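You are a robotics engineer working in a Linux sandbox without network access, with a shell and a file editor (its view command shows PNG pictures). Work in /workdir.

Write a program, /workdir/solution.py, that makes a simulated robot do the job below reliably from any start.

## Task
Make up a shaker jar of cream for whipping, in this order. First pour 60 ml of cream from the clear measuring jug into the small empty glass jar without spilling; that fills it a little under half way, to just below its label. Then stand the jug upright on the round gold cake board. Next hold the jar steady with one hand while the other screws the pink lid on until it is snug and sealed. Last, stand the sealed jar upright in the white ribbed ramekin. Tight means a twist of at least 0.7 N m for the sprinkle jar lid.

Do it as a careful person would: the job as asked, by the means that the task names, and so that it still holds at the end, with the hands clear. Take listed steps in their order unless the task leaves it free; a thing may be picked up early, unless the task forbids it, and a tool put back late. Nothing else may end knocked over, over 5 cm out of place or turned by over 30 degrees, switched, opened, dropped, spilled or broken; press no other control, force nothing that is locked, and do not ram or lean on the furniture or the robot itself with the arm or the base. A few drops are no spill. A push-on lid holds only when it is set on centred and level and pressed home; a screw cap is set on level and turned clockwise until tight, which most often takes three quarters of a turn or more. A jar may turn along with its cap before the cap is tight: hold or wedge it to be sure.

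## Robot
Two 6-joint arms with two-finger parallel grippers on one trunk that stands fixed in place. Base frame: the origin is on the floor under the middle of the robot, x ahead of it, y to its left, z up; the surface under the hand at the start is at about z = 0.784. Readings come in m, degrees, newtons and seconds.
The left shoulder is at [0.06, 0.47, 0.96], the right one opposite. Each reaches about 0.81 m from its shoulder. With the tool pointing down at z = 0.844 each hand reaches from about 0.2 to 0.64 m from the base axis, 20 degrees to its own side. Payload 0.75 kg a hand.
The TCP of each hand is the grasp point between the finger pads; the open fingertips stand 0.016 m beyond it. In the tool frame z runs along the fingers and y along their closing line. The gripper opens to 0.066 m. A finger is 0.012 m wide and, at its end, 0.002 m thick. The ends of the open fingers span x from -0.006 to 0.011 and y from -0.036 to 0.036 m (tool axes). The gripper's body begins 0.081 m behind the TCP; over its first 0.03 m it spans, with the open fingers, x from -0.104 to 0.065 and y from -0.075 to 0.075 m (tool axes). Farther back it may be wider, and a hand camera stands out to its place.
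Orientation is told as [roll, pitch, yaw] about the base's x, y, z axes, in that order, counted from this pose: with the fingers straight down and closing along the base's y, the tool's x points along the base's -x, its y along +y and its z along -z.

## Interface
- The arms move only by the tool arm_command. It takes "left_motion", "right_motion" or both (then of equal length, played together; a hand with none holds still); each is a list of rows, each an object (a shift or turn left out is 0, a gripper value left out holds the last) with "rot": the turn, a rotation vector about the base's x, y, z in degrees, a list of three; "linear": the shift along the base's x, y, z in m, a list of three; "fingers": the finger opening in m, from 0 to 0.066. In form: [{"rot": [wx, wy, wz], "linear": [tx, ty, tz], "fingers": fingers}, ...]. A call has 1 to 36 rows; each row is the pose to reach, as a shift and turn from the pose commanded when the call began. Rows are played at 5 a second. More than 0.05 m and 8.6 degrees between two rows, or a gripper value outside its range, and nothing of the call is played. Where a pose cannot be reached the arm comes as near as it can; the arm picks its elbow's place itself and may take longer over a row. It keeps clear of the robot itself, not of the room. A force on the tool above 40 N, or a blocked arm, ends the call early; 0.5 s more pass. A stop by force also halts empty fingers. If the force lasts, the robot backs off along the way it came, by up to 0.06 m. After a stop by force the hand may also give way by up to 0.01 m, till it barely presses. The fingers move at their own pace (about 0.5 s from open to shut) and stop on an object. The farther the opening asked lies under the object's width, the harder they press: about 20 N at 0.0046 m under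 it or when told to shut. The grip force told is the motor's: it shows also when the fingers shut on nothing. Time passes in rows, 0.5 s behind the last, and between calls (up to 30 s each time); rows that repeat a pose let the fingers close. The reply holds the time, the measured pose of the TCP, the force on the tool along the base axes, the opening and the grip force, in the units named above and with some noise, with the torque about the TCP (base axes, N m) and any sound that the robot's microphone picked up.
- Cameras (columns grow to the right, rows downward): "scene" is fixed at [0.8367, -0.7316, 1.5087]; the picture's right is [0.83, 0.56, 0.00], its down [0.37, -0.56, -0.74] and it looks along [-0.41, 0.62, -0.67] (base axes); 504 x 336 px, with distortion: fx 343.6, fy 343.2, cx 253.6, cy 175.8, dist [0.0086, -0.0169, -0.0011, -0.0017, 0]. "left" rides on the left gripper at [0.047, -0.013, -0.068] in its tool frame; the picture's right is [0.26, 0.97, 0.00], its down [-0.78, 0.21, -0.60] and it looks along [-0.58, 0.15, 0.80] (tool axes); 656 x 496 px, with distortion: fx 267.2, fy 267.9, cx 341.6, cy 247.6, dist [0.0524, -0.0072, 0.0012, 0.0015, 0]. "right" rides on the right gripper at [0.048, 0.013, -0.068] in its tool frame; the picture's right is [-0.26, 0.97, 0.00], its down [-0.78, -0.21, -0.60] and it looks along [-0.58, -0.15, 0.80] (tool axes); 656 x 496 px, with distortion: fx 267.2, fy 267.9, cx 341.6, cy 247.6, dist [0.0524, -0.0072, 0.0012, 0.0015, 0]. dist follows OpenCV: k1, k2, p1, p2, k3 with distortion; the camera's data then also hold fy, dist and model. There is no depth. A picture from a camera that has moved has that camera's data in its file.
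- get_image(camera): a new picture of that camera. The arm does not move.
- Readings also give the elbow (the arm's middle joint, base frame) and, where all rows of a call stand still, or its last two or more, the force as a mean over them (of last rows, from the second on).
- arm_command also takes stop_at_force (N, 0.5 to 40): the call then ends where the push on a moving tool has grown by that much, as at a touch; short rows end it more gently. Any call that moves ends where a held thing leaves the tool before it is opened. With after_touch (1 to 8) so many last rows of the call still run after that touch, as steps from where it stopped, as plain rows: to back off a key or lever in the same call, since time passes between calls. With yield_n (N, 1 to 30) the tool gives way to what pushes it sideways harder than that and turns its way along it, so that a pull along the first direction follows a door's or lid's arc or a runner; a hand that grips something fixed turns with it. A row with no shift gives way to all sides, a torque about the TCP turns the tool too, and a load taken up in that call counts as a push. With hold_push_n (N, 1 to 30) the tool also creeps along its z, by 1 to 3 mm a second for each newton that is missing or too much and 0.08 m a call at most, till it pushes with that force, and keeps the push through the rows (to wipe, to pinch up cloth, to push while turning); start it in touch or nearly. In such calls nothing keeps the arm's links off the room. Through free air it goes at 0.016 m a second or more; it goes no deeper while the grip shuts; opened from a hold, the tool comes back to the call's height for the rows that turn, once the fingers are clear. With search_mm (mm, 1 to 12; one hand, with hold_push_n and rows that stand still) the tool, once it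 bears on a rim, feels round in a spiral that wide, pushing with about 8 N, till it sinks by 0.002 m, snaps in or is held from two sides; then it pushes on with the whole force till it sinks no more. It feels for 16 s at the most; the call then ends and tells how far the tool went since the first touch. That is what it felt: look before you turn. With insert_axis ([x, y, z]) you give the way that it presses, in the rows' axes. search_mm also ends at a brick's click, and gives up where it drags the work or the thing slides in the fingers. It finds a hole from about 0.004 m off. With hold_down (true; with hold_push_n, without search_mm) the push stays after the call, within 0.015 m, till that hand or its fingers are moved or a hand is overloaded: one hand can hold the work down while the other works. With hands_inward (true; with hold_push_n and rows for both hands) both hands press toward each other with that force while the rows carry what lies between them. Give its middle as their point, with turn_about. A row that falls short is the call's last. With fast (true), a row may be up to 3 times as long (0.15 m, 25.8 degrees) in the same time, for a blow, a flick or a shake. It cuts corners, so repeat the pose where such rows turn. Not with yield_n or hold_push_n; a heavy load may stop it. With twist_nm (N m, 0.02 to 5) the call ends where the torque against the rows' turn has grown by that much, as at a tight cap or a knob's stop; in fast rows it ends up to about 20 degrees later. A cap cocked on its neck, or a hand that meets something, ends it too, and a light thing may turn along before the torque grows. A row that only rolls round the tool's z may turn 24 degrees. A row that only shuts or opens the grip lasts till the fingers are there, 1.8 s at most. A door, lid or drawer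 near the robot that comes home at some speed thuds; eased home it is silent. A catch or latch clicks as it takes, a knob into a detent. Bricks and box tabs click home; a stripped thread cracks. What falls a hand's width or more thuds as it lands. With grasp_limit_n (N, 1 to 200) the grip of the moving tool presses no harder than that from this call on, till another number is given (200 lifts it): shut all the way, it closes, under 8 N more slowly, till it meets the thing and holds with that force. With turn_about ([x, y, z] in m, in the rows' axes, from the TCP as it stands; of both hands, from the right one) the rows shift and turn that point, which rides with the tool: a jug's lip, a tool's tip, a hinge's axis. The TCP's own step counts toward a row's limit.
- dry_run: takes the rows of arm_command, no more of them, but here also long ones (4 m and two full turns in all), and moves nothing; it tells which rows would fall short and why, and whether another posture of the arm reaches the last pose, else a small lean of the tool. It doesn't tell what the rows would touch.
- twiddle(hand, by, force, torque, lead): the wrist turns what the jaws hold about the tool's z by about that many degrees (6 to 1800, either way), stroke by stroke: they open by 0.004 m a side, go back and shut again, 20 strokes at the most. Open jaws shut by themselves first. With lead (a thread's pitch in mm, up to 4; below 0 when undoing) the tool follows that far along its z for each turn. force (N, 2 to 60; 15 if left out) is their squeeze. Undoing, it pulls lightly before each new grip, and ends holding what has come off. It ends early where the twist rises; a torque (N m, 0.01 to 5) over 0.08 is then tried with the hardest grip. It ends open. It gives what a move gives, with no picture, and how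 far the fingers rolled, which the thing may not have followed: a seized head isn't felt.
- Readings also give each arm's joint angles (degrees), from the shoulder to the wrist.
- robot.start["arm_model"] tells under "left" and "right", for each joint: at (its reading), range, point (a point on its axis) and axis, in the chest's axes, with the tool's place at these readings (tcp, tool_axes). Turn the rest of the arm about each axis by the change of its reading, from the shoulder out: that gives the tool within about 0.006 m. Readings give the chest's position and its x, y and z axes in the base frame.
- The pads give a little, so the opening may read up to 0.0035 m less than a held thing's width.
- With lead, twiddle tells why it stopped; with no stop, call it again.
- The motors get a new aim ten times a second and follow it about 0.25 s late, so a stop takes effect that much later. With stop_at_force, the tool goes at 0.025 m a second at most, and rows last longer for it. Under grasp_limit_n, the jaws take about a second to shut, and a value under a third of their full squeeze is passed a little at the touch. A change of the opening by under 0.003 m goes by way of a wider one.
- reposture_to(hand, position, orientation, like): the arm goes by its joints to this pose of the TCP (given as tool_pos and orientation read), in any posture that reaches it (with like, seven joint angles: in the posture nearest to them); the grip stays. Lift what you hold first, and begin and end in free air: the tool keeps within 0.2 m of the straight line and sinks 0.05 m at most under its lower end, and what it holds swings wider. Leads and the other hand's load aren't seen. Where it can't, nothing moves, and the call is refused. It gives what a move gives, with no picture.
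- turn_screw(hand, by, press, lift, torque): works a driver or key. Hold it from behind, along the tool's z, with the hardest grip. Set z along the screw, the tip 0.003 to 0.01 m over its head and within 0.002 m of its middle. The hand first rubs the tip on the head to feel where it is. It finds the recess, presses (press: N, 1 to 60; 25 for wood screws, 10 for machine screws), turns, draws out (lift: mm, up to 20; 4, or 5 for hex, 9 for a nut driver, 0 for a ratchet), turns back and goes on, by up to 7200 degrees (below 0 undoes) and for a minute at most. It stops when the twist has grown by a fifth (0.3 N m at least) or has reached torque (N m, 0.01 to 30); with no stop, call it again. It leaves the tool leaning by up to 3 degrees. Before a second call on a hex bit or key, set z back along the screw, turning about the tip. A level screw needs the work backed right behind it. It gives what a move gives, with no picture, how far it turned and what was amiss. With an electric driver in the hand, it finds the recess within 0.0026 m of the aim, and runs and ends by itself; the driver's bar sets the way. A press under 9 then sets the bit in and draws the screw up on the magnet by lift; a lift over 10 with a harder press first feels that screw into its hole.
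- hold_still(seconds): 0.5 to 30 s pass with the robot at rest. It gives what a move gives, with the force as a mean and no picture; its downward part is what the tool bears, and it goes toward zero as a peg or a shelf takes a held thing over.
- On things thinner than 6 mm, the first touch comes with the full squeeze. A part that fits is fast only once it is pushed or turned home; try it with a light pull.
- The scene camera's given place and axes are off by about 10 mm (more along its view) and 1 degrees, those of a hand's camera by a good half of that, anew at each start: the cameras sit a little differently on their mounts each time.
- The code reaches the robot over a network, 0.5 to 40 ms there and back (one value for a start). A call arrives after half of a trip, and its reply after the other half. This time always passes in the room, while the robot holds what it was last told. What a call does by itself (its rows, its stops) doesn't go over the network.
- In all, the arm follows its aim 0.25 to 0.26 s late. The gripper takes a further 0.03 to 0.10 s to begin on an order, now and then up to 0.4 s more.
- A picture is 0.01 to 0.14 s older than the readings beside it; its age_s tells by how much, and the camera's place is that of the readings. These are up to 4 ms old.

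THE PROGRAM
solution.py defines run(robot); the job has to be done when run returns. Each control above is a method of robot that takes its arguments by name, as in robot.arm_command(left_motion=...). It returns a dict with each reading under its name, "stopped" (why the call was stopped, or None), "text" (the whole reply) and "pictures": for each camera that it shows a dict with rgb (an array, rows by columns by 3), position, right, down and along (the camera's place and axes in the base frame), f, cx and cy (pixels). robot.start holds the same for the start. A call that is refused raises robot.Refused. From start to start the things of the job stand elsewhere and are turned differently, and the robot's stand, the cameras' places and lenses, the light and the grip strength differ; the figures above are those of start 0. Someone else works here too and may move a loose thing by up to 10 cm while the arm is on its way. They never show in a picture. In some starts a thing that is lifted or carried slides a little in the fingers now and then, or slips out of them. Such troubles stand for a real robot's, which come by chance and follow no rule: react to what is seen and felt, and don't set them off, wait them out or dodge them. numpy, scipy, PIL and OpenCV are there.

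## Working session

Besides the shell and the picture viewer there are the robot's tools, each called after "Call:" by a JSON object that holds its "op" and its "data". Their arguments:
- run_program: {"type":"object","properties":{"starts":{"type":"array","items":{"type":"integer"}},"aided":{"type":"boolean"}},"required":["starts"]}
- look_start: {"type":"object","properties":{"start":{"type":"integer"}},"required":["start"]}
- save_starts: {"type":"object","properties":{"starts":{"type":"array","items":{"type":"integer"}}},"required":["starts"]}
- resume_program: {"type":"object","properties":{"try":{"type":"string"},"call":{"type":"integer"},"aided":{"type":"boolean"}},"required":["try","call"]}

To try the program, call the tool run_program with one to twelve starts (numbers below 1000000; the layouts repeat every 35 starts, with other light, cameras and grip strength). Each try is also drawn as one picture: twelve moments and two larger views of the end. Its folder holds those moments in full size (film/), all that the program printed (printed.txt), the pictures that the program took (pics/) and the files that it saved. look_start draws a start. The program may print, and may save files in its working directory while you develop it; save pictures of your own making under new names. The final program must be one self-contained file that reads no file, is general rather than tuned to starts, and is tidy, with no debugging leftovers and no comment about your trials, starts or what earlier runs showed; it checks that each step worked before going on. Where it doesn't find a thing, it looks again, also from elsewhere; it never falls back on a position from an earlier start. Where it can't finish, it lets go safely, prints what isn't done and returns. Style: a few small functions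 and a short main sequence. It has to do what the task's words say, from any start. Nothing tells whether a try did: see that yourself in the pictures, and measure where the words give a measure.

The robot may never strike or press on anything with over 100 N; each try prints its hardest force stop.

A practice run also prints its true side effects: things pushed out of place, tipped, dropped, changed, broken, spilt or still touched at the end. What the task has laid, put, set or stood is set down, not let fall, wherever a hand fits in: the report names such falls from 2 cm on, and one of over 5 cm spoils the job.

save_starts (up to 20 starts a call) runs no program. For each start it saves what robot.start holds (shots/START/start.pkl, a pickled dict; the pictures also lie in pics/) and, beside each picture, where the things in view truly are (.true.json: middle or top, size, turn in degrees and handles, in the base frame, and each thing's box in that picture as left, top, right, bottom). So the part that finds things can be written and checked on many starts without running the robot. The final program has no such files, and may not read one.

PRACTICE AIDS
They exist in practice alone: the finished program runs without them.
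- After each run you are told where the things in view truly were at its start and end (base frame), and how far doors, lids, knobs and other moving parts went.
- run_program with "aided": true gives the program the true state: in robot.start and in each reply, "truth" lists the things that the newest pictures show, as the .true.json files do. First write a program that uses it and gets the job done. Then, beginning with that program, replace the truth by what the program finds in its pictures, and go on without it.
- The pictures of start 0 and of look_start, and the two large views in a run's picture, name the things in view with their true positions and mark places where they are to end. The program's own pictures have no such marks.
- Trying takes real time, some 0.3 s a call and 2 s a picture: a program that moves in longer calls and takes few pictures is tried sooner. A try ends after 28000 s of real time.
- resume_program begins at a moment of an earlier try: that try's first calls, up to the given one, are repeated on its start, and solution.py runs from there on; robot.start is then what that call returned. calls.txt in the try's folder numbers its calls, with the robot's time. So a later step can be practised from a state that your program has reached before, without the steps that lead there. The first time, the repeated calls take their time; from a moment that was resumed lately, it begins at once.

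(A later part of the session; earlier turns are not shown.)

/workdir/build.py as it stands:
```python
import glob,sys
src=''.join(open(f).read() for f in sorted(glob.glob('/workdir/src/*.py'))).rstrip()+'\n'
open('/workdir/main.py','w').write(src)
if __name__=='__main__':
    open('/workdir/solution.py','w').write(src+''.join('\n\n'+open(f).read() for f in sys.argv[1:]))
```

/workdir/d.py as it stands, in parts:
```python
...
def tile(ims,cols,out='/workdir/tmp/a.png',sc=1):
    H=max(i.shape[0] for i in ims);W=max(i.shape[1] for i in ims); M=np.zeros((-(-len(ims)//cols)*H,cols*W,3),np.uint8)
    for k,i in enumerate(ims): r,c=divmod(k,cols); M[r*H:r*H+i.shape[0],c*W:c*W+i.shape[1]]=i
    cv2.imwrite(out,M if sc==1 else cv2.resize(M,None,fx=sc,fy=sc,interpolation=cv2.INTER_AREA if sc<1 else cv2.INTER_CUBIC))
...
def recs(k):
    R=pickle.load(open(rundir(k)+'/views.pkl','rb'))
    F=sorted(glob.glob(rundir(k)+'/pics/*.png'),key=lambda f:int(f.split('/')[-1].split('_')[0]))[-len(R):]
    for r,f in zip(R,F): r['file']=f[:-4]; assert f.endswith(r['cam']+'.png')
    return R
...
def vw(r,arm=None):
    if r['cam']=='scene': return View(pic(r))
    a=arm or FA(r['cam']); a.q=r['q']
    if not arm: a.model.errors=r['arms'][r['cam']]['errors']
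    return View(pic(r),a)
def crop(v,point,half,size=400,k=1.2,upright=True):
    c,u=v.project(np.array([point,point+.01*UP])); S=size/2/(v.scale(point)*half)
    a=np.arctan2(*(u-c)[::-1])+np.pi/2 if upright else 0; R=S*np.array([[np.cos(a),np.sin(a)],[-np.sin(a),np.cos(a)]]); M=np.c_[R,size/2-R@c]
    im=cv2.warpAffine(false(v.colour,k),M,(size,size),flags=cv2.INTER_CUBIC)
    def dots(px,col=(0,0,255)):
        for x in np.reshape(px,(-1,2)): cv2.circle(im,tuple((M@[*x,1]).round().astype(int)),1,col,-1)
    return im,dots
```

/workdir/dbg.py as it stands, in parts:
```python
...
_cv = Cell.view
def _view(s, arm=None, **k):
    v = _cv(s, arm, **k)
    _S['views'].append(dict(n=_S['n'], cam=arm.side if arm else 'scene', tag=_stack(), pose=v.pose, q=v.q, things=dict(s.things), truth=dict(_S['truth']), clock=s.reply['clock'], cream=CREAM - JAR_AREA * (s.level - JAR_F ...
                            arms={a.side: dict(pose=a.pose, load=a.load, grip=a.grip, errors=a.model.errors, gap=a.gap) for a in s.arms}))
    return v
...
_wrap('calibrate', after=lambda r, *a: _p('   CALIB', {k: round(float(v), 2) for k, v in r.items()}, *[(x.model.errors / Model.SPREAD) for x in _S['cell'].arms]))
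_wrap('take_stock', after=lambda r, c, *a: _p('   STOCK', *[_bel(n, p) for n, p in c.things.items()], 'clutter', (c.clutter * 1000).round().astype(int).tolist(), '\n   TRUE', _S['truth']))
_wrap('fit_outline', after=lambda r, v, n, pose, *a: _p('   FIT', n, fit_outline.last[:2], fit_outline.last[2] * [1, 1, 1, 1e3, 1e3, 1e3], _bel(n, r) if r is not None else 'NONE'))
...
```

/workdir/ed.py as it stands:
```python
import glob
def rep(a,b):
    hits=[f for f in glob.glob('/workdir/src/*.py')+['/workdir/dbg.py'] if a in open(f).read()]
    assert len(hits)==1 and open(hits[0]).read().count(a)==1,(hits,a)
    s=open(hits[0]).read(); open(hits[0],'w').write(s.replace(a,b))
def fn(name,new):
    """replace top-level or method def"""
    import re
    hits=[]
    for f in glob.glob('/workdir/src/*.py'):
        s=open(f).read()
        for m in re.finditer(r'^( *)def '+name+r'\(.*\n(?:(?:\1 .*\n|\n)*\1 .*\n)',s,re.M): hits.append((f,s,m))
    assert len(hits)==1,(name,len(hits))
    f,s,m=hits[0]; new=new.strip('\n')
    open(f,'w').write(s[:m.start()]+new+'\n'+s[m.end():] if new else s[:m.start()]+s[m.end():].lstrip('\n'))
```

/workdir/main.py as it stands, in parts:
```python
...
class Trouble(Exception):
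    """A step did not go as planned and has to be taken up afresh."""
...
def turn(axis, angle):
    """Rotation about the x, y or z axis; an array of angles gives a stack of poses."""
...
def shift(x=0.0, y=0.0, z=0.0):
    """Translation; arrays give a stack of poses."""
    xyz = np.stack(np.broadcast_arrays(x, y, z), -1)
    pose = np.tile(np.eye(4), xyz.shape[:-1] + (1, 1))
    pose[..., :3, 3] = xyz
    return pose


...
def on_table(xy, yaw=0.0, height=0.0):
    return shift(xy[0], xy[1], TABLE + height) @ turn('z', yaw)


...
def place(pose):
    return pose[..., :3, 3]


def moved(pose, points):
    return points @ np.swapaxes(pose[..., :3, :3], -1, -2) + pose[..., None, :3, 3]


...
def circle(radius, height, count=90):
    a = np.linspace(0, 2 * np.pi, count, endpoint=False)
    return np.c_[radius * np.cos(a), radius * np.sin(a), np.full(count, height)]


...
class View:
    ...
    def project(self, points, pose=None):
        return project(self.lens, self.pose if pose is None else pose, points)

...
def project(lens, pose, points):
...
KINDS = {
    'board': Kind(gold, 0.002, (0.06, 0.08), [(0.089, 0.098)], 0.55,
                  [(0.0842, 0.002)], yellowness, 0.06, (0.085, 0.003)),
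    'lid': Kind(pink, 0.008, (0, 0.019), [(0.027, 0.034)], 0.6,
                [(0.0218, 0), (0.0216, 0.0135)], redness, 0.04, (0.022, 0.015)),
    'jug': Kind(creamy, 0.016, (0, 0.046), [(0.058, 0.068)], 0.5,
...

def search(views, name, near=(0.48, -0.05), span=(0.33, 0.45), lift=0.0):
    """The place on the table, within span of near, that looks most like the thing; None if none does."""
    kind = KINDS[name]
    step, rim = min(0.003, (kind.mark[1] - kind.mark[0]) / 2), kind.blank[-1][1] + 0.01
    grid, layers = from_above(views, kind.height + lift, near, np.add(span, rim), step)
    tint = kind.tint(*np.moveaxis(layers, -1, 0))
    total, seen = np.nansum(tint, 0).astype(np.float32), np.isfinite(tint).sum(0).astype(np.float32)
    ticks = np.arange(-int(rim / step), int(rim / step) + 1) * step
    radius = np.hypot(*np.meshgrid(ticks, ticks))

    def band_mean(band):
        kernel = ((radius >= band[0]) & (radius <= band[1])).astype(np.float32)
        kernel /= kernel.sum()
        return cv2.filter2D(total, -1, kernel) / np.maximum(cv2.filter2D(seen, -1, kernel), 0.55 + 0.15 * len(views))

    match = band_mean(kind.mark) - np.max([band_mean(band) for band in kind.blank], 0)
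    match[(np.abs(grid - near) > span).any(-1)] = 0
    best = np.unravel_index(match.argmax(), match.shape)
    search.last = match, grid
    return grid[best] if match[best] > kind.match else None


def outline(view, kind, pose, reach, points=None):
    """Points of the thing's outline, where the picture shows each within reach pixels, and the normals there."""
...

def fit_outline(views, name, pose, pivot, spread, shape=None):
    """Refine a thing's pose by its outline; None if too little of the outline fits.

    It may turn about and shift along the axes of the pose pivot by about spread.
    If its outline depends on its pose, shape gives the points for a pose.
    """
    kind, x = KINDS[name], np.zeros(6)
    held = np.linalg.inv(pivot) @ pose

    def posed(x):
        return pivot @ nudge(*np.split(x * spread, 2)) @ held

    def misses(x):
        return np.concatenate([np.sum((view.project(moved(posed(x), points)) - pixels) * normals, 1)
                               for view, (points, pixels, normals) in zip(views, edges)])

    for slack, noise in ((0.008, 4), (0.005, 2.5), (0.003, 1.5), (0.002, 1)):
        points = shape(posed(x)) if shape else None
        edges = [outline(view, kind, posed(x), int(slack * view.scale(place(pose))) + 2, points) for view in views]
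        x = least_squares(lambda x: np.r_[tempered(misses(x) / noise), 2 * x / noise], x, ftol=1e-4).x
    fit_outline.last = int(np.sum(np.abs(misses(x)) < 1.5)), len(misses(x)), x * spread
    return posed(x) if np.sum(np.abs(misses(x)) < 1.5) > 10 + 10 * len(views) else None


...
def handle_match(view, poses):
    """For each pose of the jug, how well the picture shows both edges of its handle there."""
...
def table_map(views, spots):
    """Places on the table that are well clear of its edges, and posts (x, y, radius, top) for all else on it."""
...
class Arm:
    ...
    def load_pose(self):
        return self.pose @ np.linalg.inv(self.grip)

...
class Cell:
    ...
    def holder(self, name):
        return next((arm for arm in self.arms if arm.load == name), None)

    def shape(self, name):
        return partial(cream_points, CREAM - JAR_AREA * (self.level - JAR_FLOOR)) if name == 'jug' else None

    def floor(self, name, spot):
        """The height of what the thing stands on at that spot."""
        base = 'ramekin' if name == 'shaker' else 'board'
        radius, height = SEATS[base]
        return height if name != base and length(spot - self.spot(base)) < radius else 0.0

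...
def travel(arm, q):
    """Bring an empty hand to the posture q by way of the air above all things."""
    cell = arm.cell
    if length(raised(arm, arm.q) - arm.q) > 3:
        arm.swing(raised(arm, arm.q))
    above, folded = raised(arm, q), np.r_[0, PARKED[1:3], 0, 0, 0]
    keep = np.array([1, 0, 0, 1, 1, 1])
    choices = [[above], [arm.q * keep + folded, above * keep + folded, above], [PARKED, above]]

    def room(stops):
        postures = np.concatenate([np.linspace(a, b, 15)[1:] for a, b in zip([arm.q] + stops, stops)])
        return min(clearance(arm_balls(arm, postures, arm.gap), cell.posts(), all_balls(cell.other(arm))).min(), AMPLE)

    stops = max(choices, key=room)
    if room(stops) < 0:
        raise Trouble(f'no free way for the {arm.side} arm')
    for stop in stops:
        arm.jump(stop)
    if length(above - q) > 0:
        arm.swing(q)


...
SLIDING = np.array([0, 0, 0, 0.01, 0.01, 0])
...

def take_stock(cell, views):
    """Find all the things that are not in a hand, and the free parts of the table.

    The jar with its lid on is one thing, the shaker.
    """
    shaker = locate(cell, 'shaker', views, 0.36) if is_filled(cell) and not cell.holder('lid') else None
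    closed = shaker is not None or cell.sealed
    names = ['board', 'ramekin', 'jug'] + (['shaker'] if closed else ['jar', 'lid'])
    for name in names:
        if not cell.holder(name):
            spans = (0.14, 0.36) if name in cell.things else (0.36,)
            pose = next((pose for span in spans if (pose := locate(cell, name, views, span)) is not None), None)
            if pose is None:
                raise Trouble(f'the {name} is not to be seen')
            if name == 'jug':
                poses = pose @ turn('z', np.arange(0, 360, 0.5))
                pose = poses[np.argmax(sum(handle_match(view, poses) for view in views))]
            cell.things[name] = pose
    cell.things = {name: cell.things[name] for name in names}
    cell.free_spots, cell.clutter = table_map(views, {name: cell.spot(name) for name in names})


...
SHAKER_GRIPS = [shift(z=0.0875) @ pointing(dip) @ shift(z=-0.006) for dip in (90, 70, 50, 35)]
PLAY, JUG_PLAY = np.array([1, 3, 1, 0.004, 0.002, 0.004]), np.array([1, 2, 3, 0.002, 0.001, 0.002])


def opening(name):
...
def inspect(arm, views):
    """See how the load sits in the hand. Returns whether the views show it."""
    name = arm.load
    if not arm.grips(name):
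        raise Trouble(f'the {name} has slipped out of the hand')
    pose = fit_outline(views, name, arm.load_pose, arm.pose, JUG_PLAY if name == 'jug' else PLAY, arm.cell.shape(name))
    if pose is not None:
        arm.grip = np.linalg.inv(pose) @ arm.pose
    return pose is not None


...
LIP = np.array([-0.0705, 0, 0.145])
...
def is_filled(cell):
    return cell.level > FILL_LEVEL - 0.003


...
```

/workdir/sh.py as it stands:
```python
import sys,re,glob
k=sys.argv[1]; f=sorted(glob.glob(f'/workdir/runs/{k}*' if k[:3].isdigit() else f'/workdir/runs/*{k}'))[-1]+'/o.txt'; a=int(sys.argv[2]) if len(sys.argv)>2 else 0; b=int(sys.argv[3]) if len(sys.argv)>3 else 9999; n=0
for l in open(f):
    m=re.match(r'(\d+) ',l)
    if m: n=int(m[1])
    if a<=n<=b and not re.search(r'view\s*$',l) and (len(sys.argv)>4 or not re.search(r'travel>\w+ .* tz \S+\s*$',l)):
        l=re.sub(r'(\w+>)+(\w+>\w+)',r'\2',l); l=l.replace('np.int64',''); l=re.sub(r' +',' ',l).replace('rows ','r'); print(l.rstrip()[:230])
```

Call:
{"op": "run_program", "data": {"starts": [0,6,11,27,34,2], "aided": true}}

```text
start 0: the program ran to its end; ended at 306 s after 216 calls; force stops 0; side effects: jug tipped; jug is still touched; picture: runs/017_start0/film.png
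truly, at the start (base frame, m): measuring jug middle [0.352, -0.231, 0.856], turned 57.0 degrees; sprinkle jar middle [0.542, -0.04, 0.83], turned 31.0 degrees; cake board middle [0.677, -0.231, 0.785], turned -110.0 degrees; ramekin middle [0.612, 0.192, 0.807], turned 134.0 degrees; sprinkle jar lid middle [0.462, 0.15, 0.791], turned -90.0 degrees; bundled apron middle [0.368, 0.452, 0.844], turned -82.0 degrees
truly, at the end (base frame, m): measuring jug middle [0.51, -0.024, 0.931], turned -41.0 degrees; sprinkle jar middle [0.421, 0.053, 0.83], turned 41.0 degrees; cake board middle [0.677, -0.231, 0.785], turned -110.0 degrees; ramekin middle [0.612, 0.192, 0.807], turned 134.0 degrees; sprinkle jar lid middle [0.462, 0.15, 0.791], turned -90.0 degrees; candle cup middle [0.742, 0.05, 0.806], turned -90.0 degrees; bundled apron middle [0.368, 0.452, 0.844], turned -82.0 degrees; bundled apron middle [0.37, 0.465, 0.806], turned -90.0 degrees
ll.level
             ~~~~~~~~^^^^^^^^^^^
  File "solution.py", line 1164, in far_wall
    view = cell.view(cell.left, wait)
TypeError: _view() takes from 1 to 2 positional arguments but 3 were given

start 6: the program ran to its end; ended at 221 s after 164 calls; force stops 0; side effects: jug tipped; jug is still touched; picture: runs/017_start6/film.png
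truly, at the start (base frame, m): measuring jug middle [0.292, -0.104, 0.856], turned -8.0 degrees; sprinkle jar middle [0.336, 0.073, 0.83], turned -134.0 degrees; cake board middle [0.525, -0.127, 0.785], turned -34.0 degrees; ramekin middle [0.558, 0.105, 0.807], turned 123.0 degrees; sprinkle jar lid middle [0.4, 0.215, 0.791], turned -90.0 degrees; bundled apron middle [0.368, 0.452, 0.844], turned -82.0 degrees; bundled apron middle [0.37, 0.465, 0.806], turned -90.0 degrees
truly, at the end (base frame, m): measuring jug middle [0.437, 0.015, 0.931], turned -30.0 degrees; sprinkle jar middle [0.336, 0.073, 0.83], turned -134.0 degrees; cake board middle [0.525, -0.127, 0.785], turned -34.0 degrees; ramekin middle [0.558, 0.105, 0.807], turned 123.0 degrees; sprinkle jar lid middle [0.412, 0.205, 0.791], turned -88.0 degrees; candle cup middle [0.68, 0.115, 0.806], turned -90.0 degrees; bundled apron middle [0.368, 0.452, 0.844], turned -82.0 degrees; bundled apron middle [0.37, 0.465, 0.806], turned -90.0 degrees
ll.level
             ~~~~~~~~^^^^^^^^^^^
  File "solution.py", line 1164, in far_wall
    view = cell.view(cell.left, wait)
TypeError: _view() takes from 1 to 2 positional arguments but 3 were given

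start 11: the program ran to its end; ended at 216 s after 164 calls; force stops 0; side effects: jug tipped; jug is still touched; picture: runs/017_start11/film.png
truly, at the start (base frame, m): measuring jug middle [0.267, -0.072, 0.856], turned 8.0 degrees; sprinkle jar middle [0.308, 0.072, 0.83], turned -49.0 degrees; cake board middle [0.598, -0.096, 0.785], turned -1.0 degrees; ramekin middle [0.587, 0.204, 0.807], turned -88.0 degrees; sprinkle jar lid middle [0.4, 0.227, 0.791], turned -90.0 degrees; bundled apron middle [0.368, 0.452, 0.844], turned -82.0 degrees; bundled apron middle [0.37, 0.465, 0.806], turned -90.0 degrees
truly, at the end (base frame, m): measuring jug middle [0.417, 0.032, 0.93], turned -20.0 degrees; sprinkle jar middle [0.308, 0.072, 0.83], turned -49.0 degrees; cake board middle [0.598, -0.096, 0.785], turned -1.0 degrees; ramekin middle [0.587, 0.204, 0.807], turned -88.0 degrees; sprinkle jar lid middle [0.392, 0.197, 0.791], turned -101.0 degrees; bundled apron middle [0.368, 0.452, 0.844], turned -82.0 degrees; bundled apron middle [0.37, 0.465, 0.806], turned -90.0 degrees; candle cup middle [0.68, 0.127, 0.806], turned -90.0 degrees
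ll.level
             ~~~~~~~~^^^^^^^^^^^
  File "solution.py", line 1164, in far_wall
    view = cell.view(cell.left, wait)
TypeError: _view() takes from 1 to 2 positional arguments but 3 were given

start 27: the program ran to its end; ended at 149 s after 109 calls; force stops 0; side effects: jug tipped; jug is still touched; picture: runs/017_start27/film.png
truly, at the start (base frame, m): measuring jug middle [0.4, -0.224, 0.856], turned -24.0 degrees; sprinkle jar middle [0.322, 0.076, 0.83], turned 126.0 degrees; cake board middle [0.695, -0.175, 0.785], turned -143.0 degrees; ramekin middle [0.604, 0.156, 0.807], turned -170.0 degrees; sprinkle jar lid middle [0.438, 0.1, 0.791], turned -90.0 degrees; bundled apron middle [0.368, 0.402, 0.844], turned -82.0 degrees; bundled apron middle [0.37, 0.415, 0.806], turned -90.0 degrees
truly, at the end (base frame, m): measuring jug middle [0.342, -0.039, 0.93], turned -81.0 degrees; sprinkle jar middle [0.322, 0.076, 0.83], turned 126.0 degrees; cake board middle [0.695, -0.175, 0.785], turned -143.0 degrees; ramekin middle [0.604, 0.156, 0.807], turned -170.0 degrees; sprinkle jar lid middle [0.438, 0.1, 0.791], turned -90.0 degrees; bundled apron middle [0.368, 0.402, 0.844], turned -82.0 degrees; bundled apron middle [0.37, 0.415, 0.806], turned -90.0 degrees; candle cup middle [0.718, 0.0, 0.806], turned -90.0 degrees
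ll.level
             ~~~~~~~~^^^^^^^^^^^
  File "solution.py", line 1164, in far_wall
    view = cell.view(cell.left, wait)
TypeError: _view() takes from 1 to 2 positional arguments but 3 were given

start 34: the program ran to its end; ended at 136 s after 107 calls; force stops 0; side effects: jug tipped; jug is still touched; picture: runs/017_start34/film.png
truly, at the start (base frame, m): measuring jug middle [0.365, -0.117, 0.856], turned 169.0 degrees; sprinkle jar middle [0.394, 0.028, 0.83], turned -94.0 degrees; cake board middle [0.625, -0.228, 0.785], turned 171.0 degrees; ramekin middle [0.562, 0.16, 0.807], turned 10.0 degrees; sprinkle jar lid middle [0.4, 0.139, 0.791], turned -90.0 degrees; bundled apron middle [0.368, 0.402, 0.844], turned -82.0 degrees; bundled apron middle [0.37, 0.415, 0.806], turned -90.0 degrees
truly, at the end (base frame, m): measuring jug middle [0.288, -0.01, 0.931], turned -162.0 degrees; sprinkle jar middle [0.472, 0.033, 0.83], turned -99.0 degrees; cake board middle [0.625, -0.228, 0.785], turned 171.0 degrees; ramekin middle [0.562, 0.16, 0.807], turned 10.0 degrees; sprinkle jar lid middle [0.4, 0.139, 0.791], turned -90.0 degrees; candle cup middle [0.68, 0.039, 0.806], turned -90.0 degrees; bundled apron middle [0.368, 0.402, 0.844], turned -82.0 degrees; bundled apron middle [0.37, 0.415, 0.806], turned -90.0 degrees
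ll.level
             ~~~~~~~~^^^^^^^^^^^
  File "solution.py", line 1164, in far_wall
    view = cell.view(cell.left, wait)
TypeError: _view() takes from 1 to 2 positional arguments but 3 were given

start 2: the program ran to its end; ended at 590 s after 433 calls; force stops 0; side effects: jug tipped; jug is still touched; picture: runs/017_start2/film.png
truly, at the start (base frame, m): measuring jug middle [0.282, -0.113, 0.856], turned 98.0 degrees; sprinkle jar middle [0.23, 0.11, 0.83], turned -31.0 degrees; cake board middle [0.464, -0.157, 0.785], turned -16.0 degrees; ramekin middle [0.414, 0.116, 0.807], turned 119.0 degrees; sprinkle jar lid middle [0.311, 0.15, 0.791], turned -90.0 degrees; bundled apron middle [0.368, 0.452, 0.844], turned -82.0 degrees; candle cup middle [0.591, 0.05, 0.806], turned -90.0 degrees; bundled apron middle [0.37, 0.465, 0.806], turned -90.0 degrees
truly, at the end (base frame, m): measuring jug middle [0.429, -0.064, 0.931], turned -30.0 degrees; sprinkle jar middle [0.327, -0.005, 0.83], turned 62.0 degrees; cake board middle [0.464, -0.157, 0.785], turned -16.0 degrees; ramekin middle [0.414, 0.116, 0.807], turned 119.0 degrees; candle cup middle [0.591, 0.05, 0.806], turned -90.0 degrees; sprinkle jar lid middle [0.297, 0.082, 0.791], turned -98.0 degrees; bundled apron middle [0.368, 0.452, 0.844], turned -82.0 degrees; bundled apron middle [0.37, 0.465, 0.806], turned -90.0 degrees
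Starting afresh: no free way for the left arm.
Starting afresh: the jar is not where it was.
Starting afresh: the jug has shifted in the hand.
Starting afresh: the board is not to be seen.
Starting afresh: the board is not to be seen.
Starting afresh: the board is not to be seen.
Starting afresh: the board is not to be seen.
Starting afresh: the board is not to be seen.
Starting afresh: the board is not to be seen.
Not done: pour the cream into the jar; stand the jug on the cake board; screw the lid on; stand the jar in the ramekin
```

```bash
cd /workdir; sed -i 's/def _view(s, arm=None, \*\*k):/def _view(s, arm=None, *a, **k):/; s/v = _cv(s, arm, \*\*k)/v = _cv(s, arm, *a, **k)/' dbg.py && python sh.py 017_start2 72 | grep -v "FIT .* \[ *0\. 0\. 0\. [-0-9. ]* 0\. \]\|TRUE" | cut -c1-200 | head -90; python sh.py 017_start34 100 | head -12
```

```text
72 84.7 r grasp>set_fingers r2 p [ 369. -464.2 394.6] q6 -0 gap 33.9 0N tz -0.04
 FIT jug (92, 92) [ 0. 0. 0. -0.4 0.5 0.5] ~jug(404.9,-220.7,73.0 y-23.5 t0.0)
79 99.2 r grasp>glide r6 p [ 469.7 -273.6 94. ] q6 20 gap 33.9 0N tz -0.22
80 100.5 r grasp>settle r4 p [ 471. -273. 98.4] q6 20 gap 33.9 0N tz -0.10
81 101.8 r grasp>settle r4 p [ 471.4 -273.3 97.2] q6 20 gap 33.9 0N tz 0.07
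 FIT jug (92, 92) [ 0. 0. 0. -0.5 0.5 0.5] ~jug(404.9,-220.6,73.0 y-23.5 t0.0)
84 105.2 r grasp>glide r9 p [ 485.9 -240.8 92.6] q6 21 gap 33.9 0N tz 0.03
85 106.5 r grasp>set_fingers r2 p [ 485.9 -240.8 92.7] q6 22 gap 4.7 29N tz 0.11 jug(401,-224,72 y-24 t0)
86 108.6 r pick_up>glide r8 p [ 482. -240.8 104.8] q6 23 gap 4.3 29N tz 0.01 ~jug(402.6,-221.4,83.2 y-23.2 t1.2) jug(398,-225,80 y-24 t3)
87 110.0 r pick_up>settle r4 p [ 485.9 -241.6 114.2] q6 23 gap 4.3 30N tz -0.18 ~jug(407.0,-220.9,91.9 y-23.8 t0.7) jug(403,-225,89 y-24 t3)
88 111.3 r pick_up>settle r4 p [ 484.6 -241.2 113.1] q6 24 gap 4.3 29N tz 0.07 ~jug(405.3,-220.9,91.8 y-23.4 t0.1) jug(401,-225,89 y-24 t2)
 FIT jug (91, 92) [ 0.2 0.1 -1.4 -0.8 -0.3 0.6] ~jug(406.4,-220.6,90.5 y-23.4 t1.4)
91 114.5 l travel>swing r7 p [ 387. -112.4 261.5] q6 -114 gap 65.9 0N tz -0.16 jug(401,-225,89 y-24 t3)
92 116.3 l travel>jump r0 p [396.8 102.1 262.6] q6 -74 gap 65.9 0N tz 0.21 jug(401,-224,89 y-24 t3)
 FIT jar (90, 90) [ 0. 0. 0. -0. 0.2 0.1] ~jar(324.5,79.7,46.6 y0.0 t0.0)
 PLAN jug right -1 ['HANDLE0'] [ 391.6 -215.4]->[344.6 -34.3] turn -56 h27 r20
96 124.0 r pour_cream>carry r23 p [ 373.2 -127.7 116.3] q6 -23 gap 4.7 29N tz 0.31 ~jug(347.6,-50.5,95.3 y-80.5 t0.6) jug(344,-54,95 y-81 t1)
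 FIT jar (90, 90) [ 0. 0. 0. -0. 0.2 0.1] ~jar(324.5,79.7,46.6 y0.0 t0.0)
 FIT jug (83, 84) [ 0.1 0.7 -1. -0.9 -0.2 0.4] ~jug(347.9,-51.0,95.1 y-80.4 t1.7)
99 132.8 r pour_cream>tilt_jug r36 p [361.3 -66.1 219.2] q6 -97 gap 4.3 29N tz 0.45 ~jug(343.4,-34.6,144.0 y-79.8 t51.7) jug(340,-41,144 y-80 t52)
100 134.2 r pour_cream>tilt_jug r4 p [359.7 -62. 221.2] q6 -100 gap 4.3 29N tz 0.00 ~jug(342.5,-32.3,145.2 y-80.3 t53.2) jug(340,-38,146 y-81 t53)
101 135.5 r pour_cream>settle r4 p [361.6 -63.7 218.7] q6 -100 gap 4.3 29N tz -0.36 ~jug(344.3,-35.3,142.2 y-79.8 t54.1) jug(341,-41,143 y-80 t54)
102 136.8 r pour_cream>settle r4 p [361.8 -62.8 219.9] q6 -100 gap 4.3 29N tz -0.03 ~jug(344.7,-34.0,143.5 y-80.1 t53.8) jug(342,-40,144 y-80 t54)
103 138.1 r pour_cream>settle r4 p [361.7 -62.4 219.7] q6 -100 gap 4.3 29N tz 0.24 ~jug(344.5,-33.9,143.2 y-79.8 t54.0) jug(341,-40,144 y-80 t54)
104 139.6 r pour_cream>settle r4 p [361.8 -61.5 221.2] q6 -100 gap 4.3 29N tz 0.10 ~jug(344.8,-32.4,144.9 y-80.1 t53.6) jug(342,-38,146 y-80 t54)
105 140.6 check>view jug(342,-39,145 y-80 t54)
 FIT jar (90, 90) [ 0. 0. 0. -0.3 0.2 0.2] ~jar(324.2,79.6,46.7 y0.0 t0.0)
 FIT jug (37, 51) [-0.3 -0.6 -3.2 1.2 -0.3 -0.5] ~jug(344.8,-38.3,142.7 y-79.2 t56.8)
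107 142.2 l travel>swing r5 p [395.9 104.3 270.4] q6 -74 gap 65.9 0N tz -0.29 jug(342,-39,146 y-80 t54)
108 145.5 l travel>jump r0 p [393.6 109. 277.7] q6 132 gap 65.9 0N tz 0.20 jug(342,-39,146 y-81 t54)
Traceback (most recent call last):
 File "solution.py", line 1470, in run
 try: _run(_R(robot))
 ~~~~^^^^^^^^^^^
 File "solution.py", line 1375, in run
 STEPS[first][1](cell)
 ~~~~~~~~~~~~~~~^^^^^^
 File "solution.py", line 1228, in pour_cream
 fill(cell, pose_at)
 ~~~~^^^^^^^^^^^^^^^
 File "solution.py", line 1185, in fill
 before = far_wall(cell, 0.5), cell.level
 ~~~~~~~~^^^^^^^^^^^
 File "solution.py", line 1164, in far_wall
 view = cell.view(cell.left, wait)
TypeError: _view() takes from 1 to 2 positional arguments but 3 were given

END 109 real 263s {'jug': (0.342, -0.039, 0.93, -81.0, 54), 'jar': (0.322, 0.076, 0.83, 126.0, 0), 'board': (0.695, -0.175, 0.785, -143.0, 0), 'ramekin': (0.604, 0.156, 0.807, -170.0, 0), 'lid': (0.43
 FIT jar (90, 90) [ 0. 0. 0. -0.7 -0.5 0.1] ~jar(397.0,23.3,46.6 y0.0 t0.0)
 FIT jug (89, 92) [ 0.1 0.1 -0.8 1.8 -0.4 -0.3] ~jug(275.5,-21.8,95.5 y-159.8 t0.6)
101 125.3 r pour_cream>tilt_jug r36 p [254.7 -17.1 222.2] q6 97 gap 5.3 33N tz -0.10 ~jug(287.9,-16.6,144.1 y-160.1 t51.9) jug(285,-11,145 y-162 t53)
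102 126.6 r pour_cream>tilt_jug r4 p [259.7 -15.4 224.1] q6 99 gap 5.3 33N tz -0.18 ~jug(291.1,-15.4,145.2 y-160.0 t53.3) jug(288,-10,146 y-162 t54)
103 127.6 check>view jug(288,-10,147 y-162 t54)
 FIT jar (90, 90) [ 0. 0. 0. -0.8 -0.4 0.2] ~jar(397.0,23.4,46.7 y0.0 t0.0)
 FIT jug (55, 55) [-0.1 -0.1 0.6 -0.4 0.1 0.4] ~jug(290.2,-15.0,145.3 y-159.9 t53.9)
107 135.6 l travel>swing r13 p [431.7 83.5 53.2] q6 122 gap 66.0 0N tz 0.03 jar(472,33,46 y-99 t0)
Traceback (most recent call last):
 File "solution.py", line 1470, in run
 try: _run(_R(robot))
 ~~~~^^^^^^^^^^^
```

```bash
cd /workdir && sed -i "s#f=sorted(glob.glob(f'/workdir/runs/{k}\*' if k\[:3\].isdigit() else f'/workdir/runs/\*{k}'))#f=sorted(glob.glob(f'/workdir/runs/*{k}'))#" sh.py && python sh.py 017_start2 72 | grep -v "FIT .* \[ *0\. 0\. 0\. [-0-9. ]* 0\. \]\|TRUE\|settle\|tilt_jug\|let_go\|grasp>glide" | cut -c1-200 | head -70
```

```text
72 79.0 r grasp>set_fingers r2 p [ 363.8 -478.6 393.2] q6 0 gap 34.0 0N tz -0.01
 FIT jug (91, 92) [ 0. 0. 0. -0.3 -0.3 0.4] ~jug(283.4,-115.8,72.9 y98.0 t0.0)
 FIT jug (92, 92) [ 0. 0. 0. -0.3 -0.5 0.5] ~jug(283.6,-115.8,73.0 y98.0 t0.0)
83 95.1 r grasp>set_fingers r2 p [274.1 -54.3 124. ] q6 -33 gap 17.7 34N tz -0.09 jug(282,-112,72 y98 t0)
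84 97.2 r pick_up>glide r8 p [274.6 -53.6 137.1] q6 -33 gap 17.7 33N tz -0.08 ~jug(283.1,-115.9,86.3 y98.0 t0.7) jug(283,-112,85 y98 t0)
86 99.6 views_of>view jug(281,-111,90 y98 t1)
 FIT jug (67, 67) [-0.2 -0.1 -0.7 -1.3 -0.1 -0. ] ~jug(282.6,-114.2,91.1 y98.7 t0.4)
88 102.2 l travel>swing r9 p [378.7 51.5 267.2] q6 -58 gap 66.0 0N tz 0.25 jug(281,-112,90 y98 t1)
TROUBLE no free way for the left arm @ watch>travel
STEP look_around real 150s
 STOCK ~board(465.2,-160.6,0.0 y0.0 t0.0) ~ramekin(415.7,113.0,23.0 y0.0 t0.0) ~jug(283.1,-115.6,72.5 y98.0 t0.0) ~jar(231.5,107.5,46.5 y0.0 t0.0) ~lid(313.5,147.2,7.5 y0.0 t0.0) clutter [[240, -247, 
109 125.0 l travel>jump r0 p [363.1 463.3 393.1] q6 -0 gap 66.0 0N tz -0.07 jug(281,-112,90 y98 t2)
111 128.8 l travel>jump r0 p [166.1 -0.1 283.1] q6 63 gap 66.0 0N tz -0.26 jug(282,-112,90 y98 t2)
 PLAN jug right +1 [] [ 284.5 -129.2]->[ 285.1 -130.1] turn -102 h19 r20
113 138.6 r transfer>carry r36 p [ 361.3 -133.4 142.6] q6 55 gap 17.7 33N tz 0.01 ~jug(300.7,-130.0,90.8 y-3.4 t0.4) jug(301,-125,89 y-4 t2)
114 139.7 r transfer>carry r3 p [ 361.4 -133.9 142.1] q6 54 gap 17.7 33N tz -0.04 ~jug(300.7,-130.4,90.4 y-3.4 t0.3) jug(301,-126,89 y-4 t2)
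 FIT jug (88, 88) [-0.1 -1. 1.8 -0.6 0.1 -0.6] ~jug(302.4,-128.8,90.3 y-5.2 t1.2)
117 142.3 r put_down>glide r5 p [ 361.2 -135.7 132.3] q6 52 gap 17.7 33N tz -0.04 ~jug(301.1,-132.0,81.1 y-3.6 t0.3) jug(300,-129,80 y-2 t1)
118 144.7 r put_down>glide r9 p [ 364.2 -135.4 122.9] q6 52 gap 17.3 34N tz 0.01 ~jug(304.4,-131.8,71.4 y-3.5 t0.5) jug(301,-129,72 y-2 t0)
STEP look_around real 233s
 STOCK ~board(464.9,-160.5,0.0 y0.0 t0.0) ~ramekin(415.2,113.1,23.0 y0.0 t0.0) ~jug(301.9,-132.4,72.5 y-3.0 t0.0) ~jar(231.3,107.7,46.5 y0.0 t0.0) ~lid(312.9,147.8,7.5 y0.0 t0.0) clutter [[819, -36, 4
 PLAN jar left +1 ['JAR1'] [231.3 107.7]->[300. 50.] turn 35 h18 r20
145 185.9 l grasp>set_fingers r2 p [363.2 465.7 392.3] q6 -0 gap 66.0 0N tz -0.07
149 196.4 l travel>swing r14 p [272.6 132.4 99.5] q6 127 gap 66.0 0N tz 0.25 jar(249,174,47 y-27 t2)
 FIT jar (0, 0) [0. 0. 0. 0. 0. 0.] NONE
TROUBLE the jar is not where it was @ grasp>confirm
154 205.3 l travel>swing r14 p [268.3 135.8 268.7] q6 128 gap 66.0 0N tz 0.10 jar(250,176,46 y-27 t0)
STEP look_around real 320s
 STOCK ~board(465.1,-160.6,0.0 y0.0 t0.0) ~ramekin(415.5,113.0,23.0 y0.0 t0.0) ~jug(302.2,-132.2,72.5 y-2.0 t0.0) ~jar(251.7,173.8,46.5 y0.0 t0.0) ~lid(313.1,147.7,7.5 y0.0 t0.0) clutter [[592, 44, 27
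 PLAN lid left +1 ['LID0'] [313.1 147.7]->[300. 80.] turn -9 h75 r9
176 237.2 l grasp>set_fingers r2 p [363. 465. 393.1] q6 -0 gap 66.0 0N tz 0.02
 FIT lid (92, 92) [ 0. 0. 0. -0.4 1.7 0.3] ~lid(312.7,149.4,7.8 y0.0 t0.0)
 FIT lid (146, 171) [ 0. 0. 0. 0.7 -0.1 1.5] ~lid(313.8,147.6,9.0 y0.0 t0.0)
189 255.9 l grasp>set_fingers r2 p [313.3 147.5 19.2] q6 127 gap 42.8 33N tz 0.05 lid(311,150,8 y-90 t0)
190 258.0 l pick_up>glide r8 p [313.9 146.1 35.8] q6 127 gap 42.8 33N tz 0.01 ~lid(313.8,146.2,25.3 y179.8 t0.2) lid(312,149,24 y-90 t0)
 FIT lid (108, 128) [-0.1 -0.8 -0. 0.7 -0.8 -0.6] ~lid(314.5,147.1,26.1 y179.8 t0.9)
195 262.2 r travel>swing r7 p [193.6 21.1 273.4] q6 -60 gap 33.7 0N tz 0.16 lid(311,149,24 y-90 t0)
197 266.8 r travel>swing r10 p [206.2 -15. 129.1] q6 49 gap 33.7 0N tz -0.09 lid(311,149,25 y-90 t0)
 PLAN lid left +1 ['LID0'] [313.1 147.7]->[300. 80.] turn -9 h75 r9
198 270.2 l transfer>carry r14 p [298.8 81.6 91.1] q6 129 gap 42.8 33N tz -0.09 ~lid(299.7,82.3,81.2 y171.2 t0.3) lid(297,84,79 y-99 t1)
 FIT lid (123, 123) [0.8 1. 0. 0.1 0.3 0.1] ~lid(299.9,82.0,81.3 y171.2 t1.5)
203 275.6 l put_down>glide r14 p [297.5 78.2 26.2] q6 130 gap 42.8 33N tz 0.04 ~lid(298.4,78.5,16.2 y171.3 t0.1) lid(296,81,14 y-99 t1)
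205 279.3 l put_down>glide r9 p [299.4 78.6 19.2] q6 130 gap 42.8 33N tz -0.02 ~lid(300.2,79.0,9.2 y171.5 t0.2) lid(297,82,7 y-98 t1)
STEP look_around real 447s
 STOCK ~board(465.1,-160.7,0.0 y0.0 t0.0) ~ramekin(415.4,113.0,23.0 y0.0 t0.0) ~jug(302.0,-132.5,72.5 y-3.0 t0.0) ~jar(251.4,174.0,46.5 y0.0 t0.0) ~lid(299.0,78.9,7.5 y171.4 t0.0) clutter [[715, -425,
 PLAN jar left +1 ['JAR1'] [251.4 174. ]->[330. -10.] turn 90 h40 r19
232 323.6 l grasp>set_fingers r2 p [363.2 465.3 393. ] q6 0 gap 66.0 0N tz -0.08
 FIT jar (66, 90) [ 0. 0. 0. -0. -0.3 0.7] ~jar(251.4,173.7,47.2 y0.0 t0.0)
 FIT jar (92, 157) [ 0. 0. 0. 0.3 0.2 -0.5] ~jar(251.7,174.2,46.0 y0.0 t0.0)
247 345.6 l grasp>set_fingers r2 p [255.7 172.5 49.3] q6 156 gap 49.6 33N tz -0.10 jar(250,177,46 y-27 t0)
248 347.7 l pick_up>glide r8 p [254.5 174.2 66.8] q6 155 gap 49.6 33N tz 0.05 ~jar(252.5,174.7,64.1 y165.0 t0.1) jar(249,178,64 y-27 t0)
 FIT jar (95, 112) [-0.6 -0.4 0.5 -4.1 0.5 0.4] ~jar(249.2,174.9,66.8 y165.0 t0.8)
254 353.8 r travel>jump r0 p [328.5 -84.4 262.7] q6 -34 gap 33.7 0N tz 0.00 jar(249,178,64 y-28 t0)
 PLAN jar left +1 ['JAR1'] [251.4 174. ]->[330. -10.] turn 90 h40 r19
256 362.9 l transfer>carry r35 p [332. -3.3 83.1] q6 90 gap 49.6 33N tz 0.09 ~jar(331.1,-8.6,82.7 y-105.5 t0.5) jar(330,-5,79 y62 t2)
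 FIT jar (100, 118) [ 0.1 -1. -0.2 -1.1 1.4 0.7] ~jar(332.0,-10.5,83.7 y-105.3 t0.8)
261 367.2 l put_down>glide r8 p [329.8 -2.1 55.7] q6 95 gap 49.6 33N tz 0.12 ~jar(329.8,-9.0,55.5 y-105.4 t0.3) jar(328,-4,51 y62 t2)
262 369.8 l put_down>glide r10 p [329.5 -4.2 50.7] q6 96 gap 49.6 33N tz -0.24 ~jar(329.5,-11.1,50.6 y-105.6 t0.8) jar(327,-5,46 y62 t1)
STEP look_around real 587s
 STOCK ~board(465.4,-160.5,0.0 y0.0 t0.0) ~ramekin(415.6,113.3,23.0 y0.0 t0.0) ~jug(302.1,-132.2,72.5 y-3.0 t0.0) ~jar(328.6,-7.4,46.5 y-105.4 t0.0) ~lid(299.1,79.1,7.5 y171.4 t0.0) clutter [[845, -19
 PLAN jug right -1 ['HANDLE0'] [ 287.4 -131.4]->[428.6 -65.1] turn -27 h27 r20
289 410.2 r grasp>set_fingers r2 p [ 362.7 -479.2 394.3] q6 -0 gap 33.7 0N tz 0.00
 FIT jug (90, 92) [ 0. 0. 0. 0.2 -0.6 0.9] ~jug(302.3,-132.8,73.4 y-3.0 t0.0)
 FIT jug (91, 92) [ 0. 0. 0. 0.3 -0.7 0.9] ~jug(302.3,-132.9,73.4 y-3.0 t0.0)
300 428.9 r grasp>set_fingers r2 p [ 381.4 -123.3 93.4] q6 27 gap 4.8 33N tz -0.05 jug(300,-129,72 y-2 t0)
301 431.0 r pick_up>glide r8 p [ 379.8 -124.1 107. ] q6 27 gap 4.8 33N tz -0.07 ~jug(299.0,-134.2,84.4 y-2.2 t1.1) jug(300,-130,81 y-2 t4)
303 433.3 views_of>view jug(304,-127,87 y-4 t3)
 FIT jug (92, 92) [ 0.3 0.2 -3.3 -2.3 -1. 1.1] ~jug(305.2,-130.5,88.2 y-3.4 t3.7)
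 FIT jar (88, 90) [ 0. 0. 0. 0.7 -0.2 0.3] ~jar(328.2,-8.0,46.8 y-105.4 t0.0)
 PLAN jug right -1 ['HANDLE0'] [ 287.4 -131.4]->[428.6 -65.1] turn -27 h27 r20
```

```bash
cd /workdir && cat > t15.py <<'E'
from d import *
ims=[];D=[]
for k in ['017_start%d'%s for s in (0,6,11,27,34,2)]:
    for r in recs(k):
        a=r['arms']['right']
        if 'check' in r['tag'] and a['load']=='jug':
            pose=a['pose']@np.linalg.inv(a['grip'])
            if pose[2,2]>.9: continue
            v=vw(r); D.append((v,pose,a['pose']))
            im,dots=crop(v,place(pose@shift(-.03,0,.08)),.10,460)
            sh=partial(cream_points,r['cream'])
            dots(v.project(moved(pose,sh(pose))),(255,0,0)); dots(outline(v,KINDS['jug'],pose,6,sh(pose))[1],(0,0,255)); dots(v.project(moved(pose,np.r_[circle(.06,.145,40),LIP[None]])),(0,255,0))
            p=fit_outline([v],'jug',pose,a['pose'],JUG_PLAY,sh); print(k,r['n'],fit_outline.last,r['truth']['jug'],np.degrees(np.arccos(pose[2,2])))
            ims.append(im)
tile(ims,3)
E
python t15.py
```

```text
017_start0 213 (49, 50, array([-0.8  , -0.933, -1.29 ,  0.001, -0.001, -0.002])) (0.51, -0.025, 0.93, -41.0, 54) 53.837868914312615
017_start6 159 (37, 39, array([-0.736,  0.345, -2.906,  0.001, -0.   , -0.   ])) (0.437, 0.014, 0.928, -30.0, 53) 54.010421239674706
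017_start11 161 (34, 42, array([ 0.039,  0.912, -4.68 ,  0.001, -0.   , -0.   ])) (0.417, 0.032, 0.928, -20.0, 55) 53.95367659572206
017_start27 106 (37, 51, array([-0.31 , -0.583, -3.232,  0.001, -0.   , -0.   ])) (0.342, -0.039, 0.929, -80.0, 54) 53.63646397953307
017_start34 104 (55, 55, array([-0.144, -0.13 ,  0.607, -0.   ,  0.   ,  0.   ])) (0.288, -0.01, 0.931, -162.0, 54) 53.2909383320507
017_start2 317 (17, 34, array([-0.773,  1.358, -7.553,  0.   , -0.001, -0.001])) (0.43, -0.064, 0.924, -29.0, 54) 53.4231521078315
```

View /workdir/tmp/a.png

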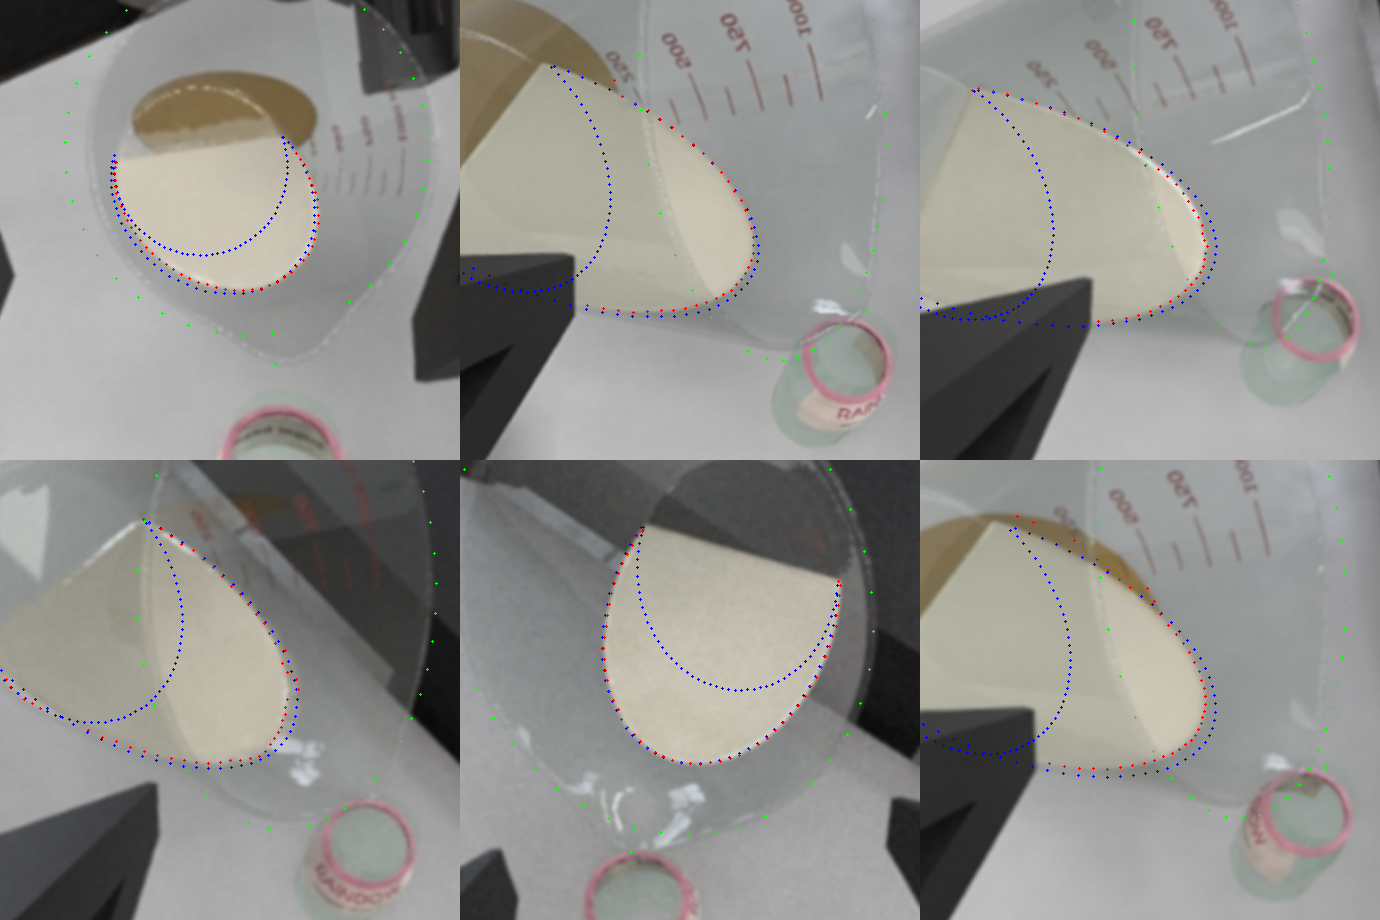

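```bash
cd /workdir && cat > e1.py <<'E'
from ed import *
rep("PLAY, JUG_PLAY = np.array([1, 3, 1, 0.004, 0.002, 0.004]), np.array([1, 2, 3, 0.002, 0.001, 0.002])\n",
"PLAY = np.array([1, 3, 1, 0.004, 0.002, 0.004])\nJUG_PLAY, TILTED_JUG_PLAY = np.array([1, 2, 3, 0.002, 0.001, 0.002]), np.array([1, 1, 0, 0.002, 0.002, 0.002])\n")
rep("    pose = fit_outline(views, name, arm.load_pose, arm.pose, JUG_PLAY if name == 'jug' else PLAY, arm.cell.shape(name))\n",
"    play = PLAY if name != 'jug' else JUG_PLAY if arm.load_pose[2, 2] > 0.9 else TILTED_JUG_PLAY\n    pose = fit_outline(views, name, arm.load_pose, arm.pose, play, arm.cell.shape(name))\n")
rep("    if room(stops) < 0:\n","    if room(stops) < min(0, room([arm.q]) - 0.005):\n")
fn('locate','''
def locate(cell, name, views):
    """The thing's pose, or None. It is sought near where it last stood, right there, and all over the table."""
    known = cell.things.get(name)
    spots = [] if known is None else [search(views, name, cell.spot(name), 0.14), cell.spot(name)]
    for spot in itertools.chain(spots, map(partial(search, views), [name])):
        if spot is not None:
            pose = on_table(spot, height=cell.floor(name, spot))
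            if (pose := fit_outline(views, name, pose, pose, SLIDING, cell.shape(name), share=0.22)) is not None:
                return pose
    return None
''')
fn('take_stock','''
def take_stock(cell, views):
    """Find all the things that are not in a hand, and the free parts of the table.

    The jar with its lid on is one thing, the shaker. A thing that a laden arm hides is checked again before its use.
    """
    closed = cell.sealed or is_filled(cell) and not cell.holder('lid') and locate(cell, 'shaker', views) is not None
    names = ['board', 'ramekin', 'jug'] + (['shaker'] if closed else ['jar', 'lid'])
    for name in itertools.filterfalse(cell.holder, names):
        pose = locate(cell, name, views)
        if pose is not None and name == 'jug':
            poses = pose @ turn('z', np.arange(0, 360, 0.5))
            pose = poses[np.argmax(sum(handle_match(view, poses) for view in views))]
        if pose is not None:
            cell.things[name] = pose
        elif not (name in cell.things and any(arm.load for arm in cell.arms)):
            raise Trouble(f'the {name} is not to be seen')
    cell.things = {name: cell.things[name] for name in names}
    cell.free_spots, cell.clutter = table_map(views, {name: cell.spot(name) for name in names})
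''')
rep("def fit_outline(views, name, pose, pivot, spread, shape=None):","def fit_outline(views, name, pose, pivot, spread, shape=None, share=0.11):")
rep("None if too little of the outline fits.","None unless well over that share of the outline fits.")
rep("> 10 + 10 * len(views) else","> 10 + share * 90 * len(views) else")
rep("near=(0.48, -0.05), span=(0.33, 0.45), lift=0.0)","near=(0.48, -0.03), span=(0.35, 0.42))")
rep("kind.height + lift, near","kind.height, near")
rep("    search.last = match, grid\n","")
E
python e1.py && python build.py dbg.py && python sh.py 017_start2 318 345 | cut -c1-200| head -20; python sh.py 017_start0 | grep "PLAN\|TROUB"
```

```text
318 457.4 l travel>swing r5 p [388.6 65.9 268.9] q6 -88 gap 66.0 0N tz -0.05 jug(430,-64,141 y-29 t54)
STEP look_around real 711s
324 464.7 tour>view jug(430,-64,142 y-29 t54)
326 466.7 l travel>jump r0 p [354.4 35.8 370.7] q6 89 gap 66.0 0N tz 0.12 jug(430,-64,142 y-30 t54)
332 473.9 l travel>jump r0 p [331.8 197.5 297.4] q6 -74 gap 66.0 0N tz 0.31 jug(430,-64,143 y-30 t54)
TROUBLE the board is not to be seen @ look_around>take_stock
STEP look_around real 753s
342 485.1 l travel>jump r0 p [282.5 93.3 347.3] q6 82 gap 66.0 0N tz 0.16 jug(430,-64,144 y-30 t54)
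 PLAN jug right +1 ['HANDLE_TOP0'] [ 346.9 -243.2]->[ 346.9 -243.2] turn -80 h18 r20
 PLAN jug right +1 ['HANDLE_TOP0'] [ 346.9 -243.2]->[ 346.9 -243.2] turn -80 h18 r20
 PLAN jar right +1 ['JAR0'] [544.6 -38.1]->[420. 50.] turn 10 h18 r20
 PLAN jar right +1 ['JAR0'] [544.6 -38.1]->[420. 50.] turn 10 h18 r20
 PLAN jug right -1 ['HANDLE0'] [ 347.3 -241.3]->[511.1 -19.5] turn -18 h27 r20
 PLAN jug right -1 ['HANDLE0'] [ 347.3 -241.3]->[511.1 -19.5] turn -18 h27 r20
```

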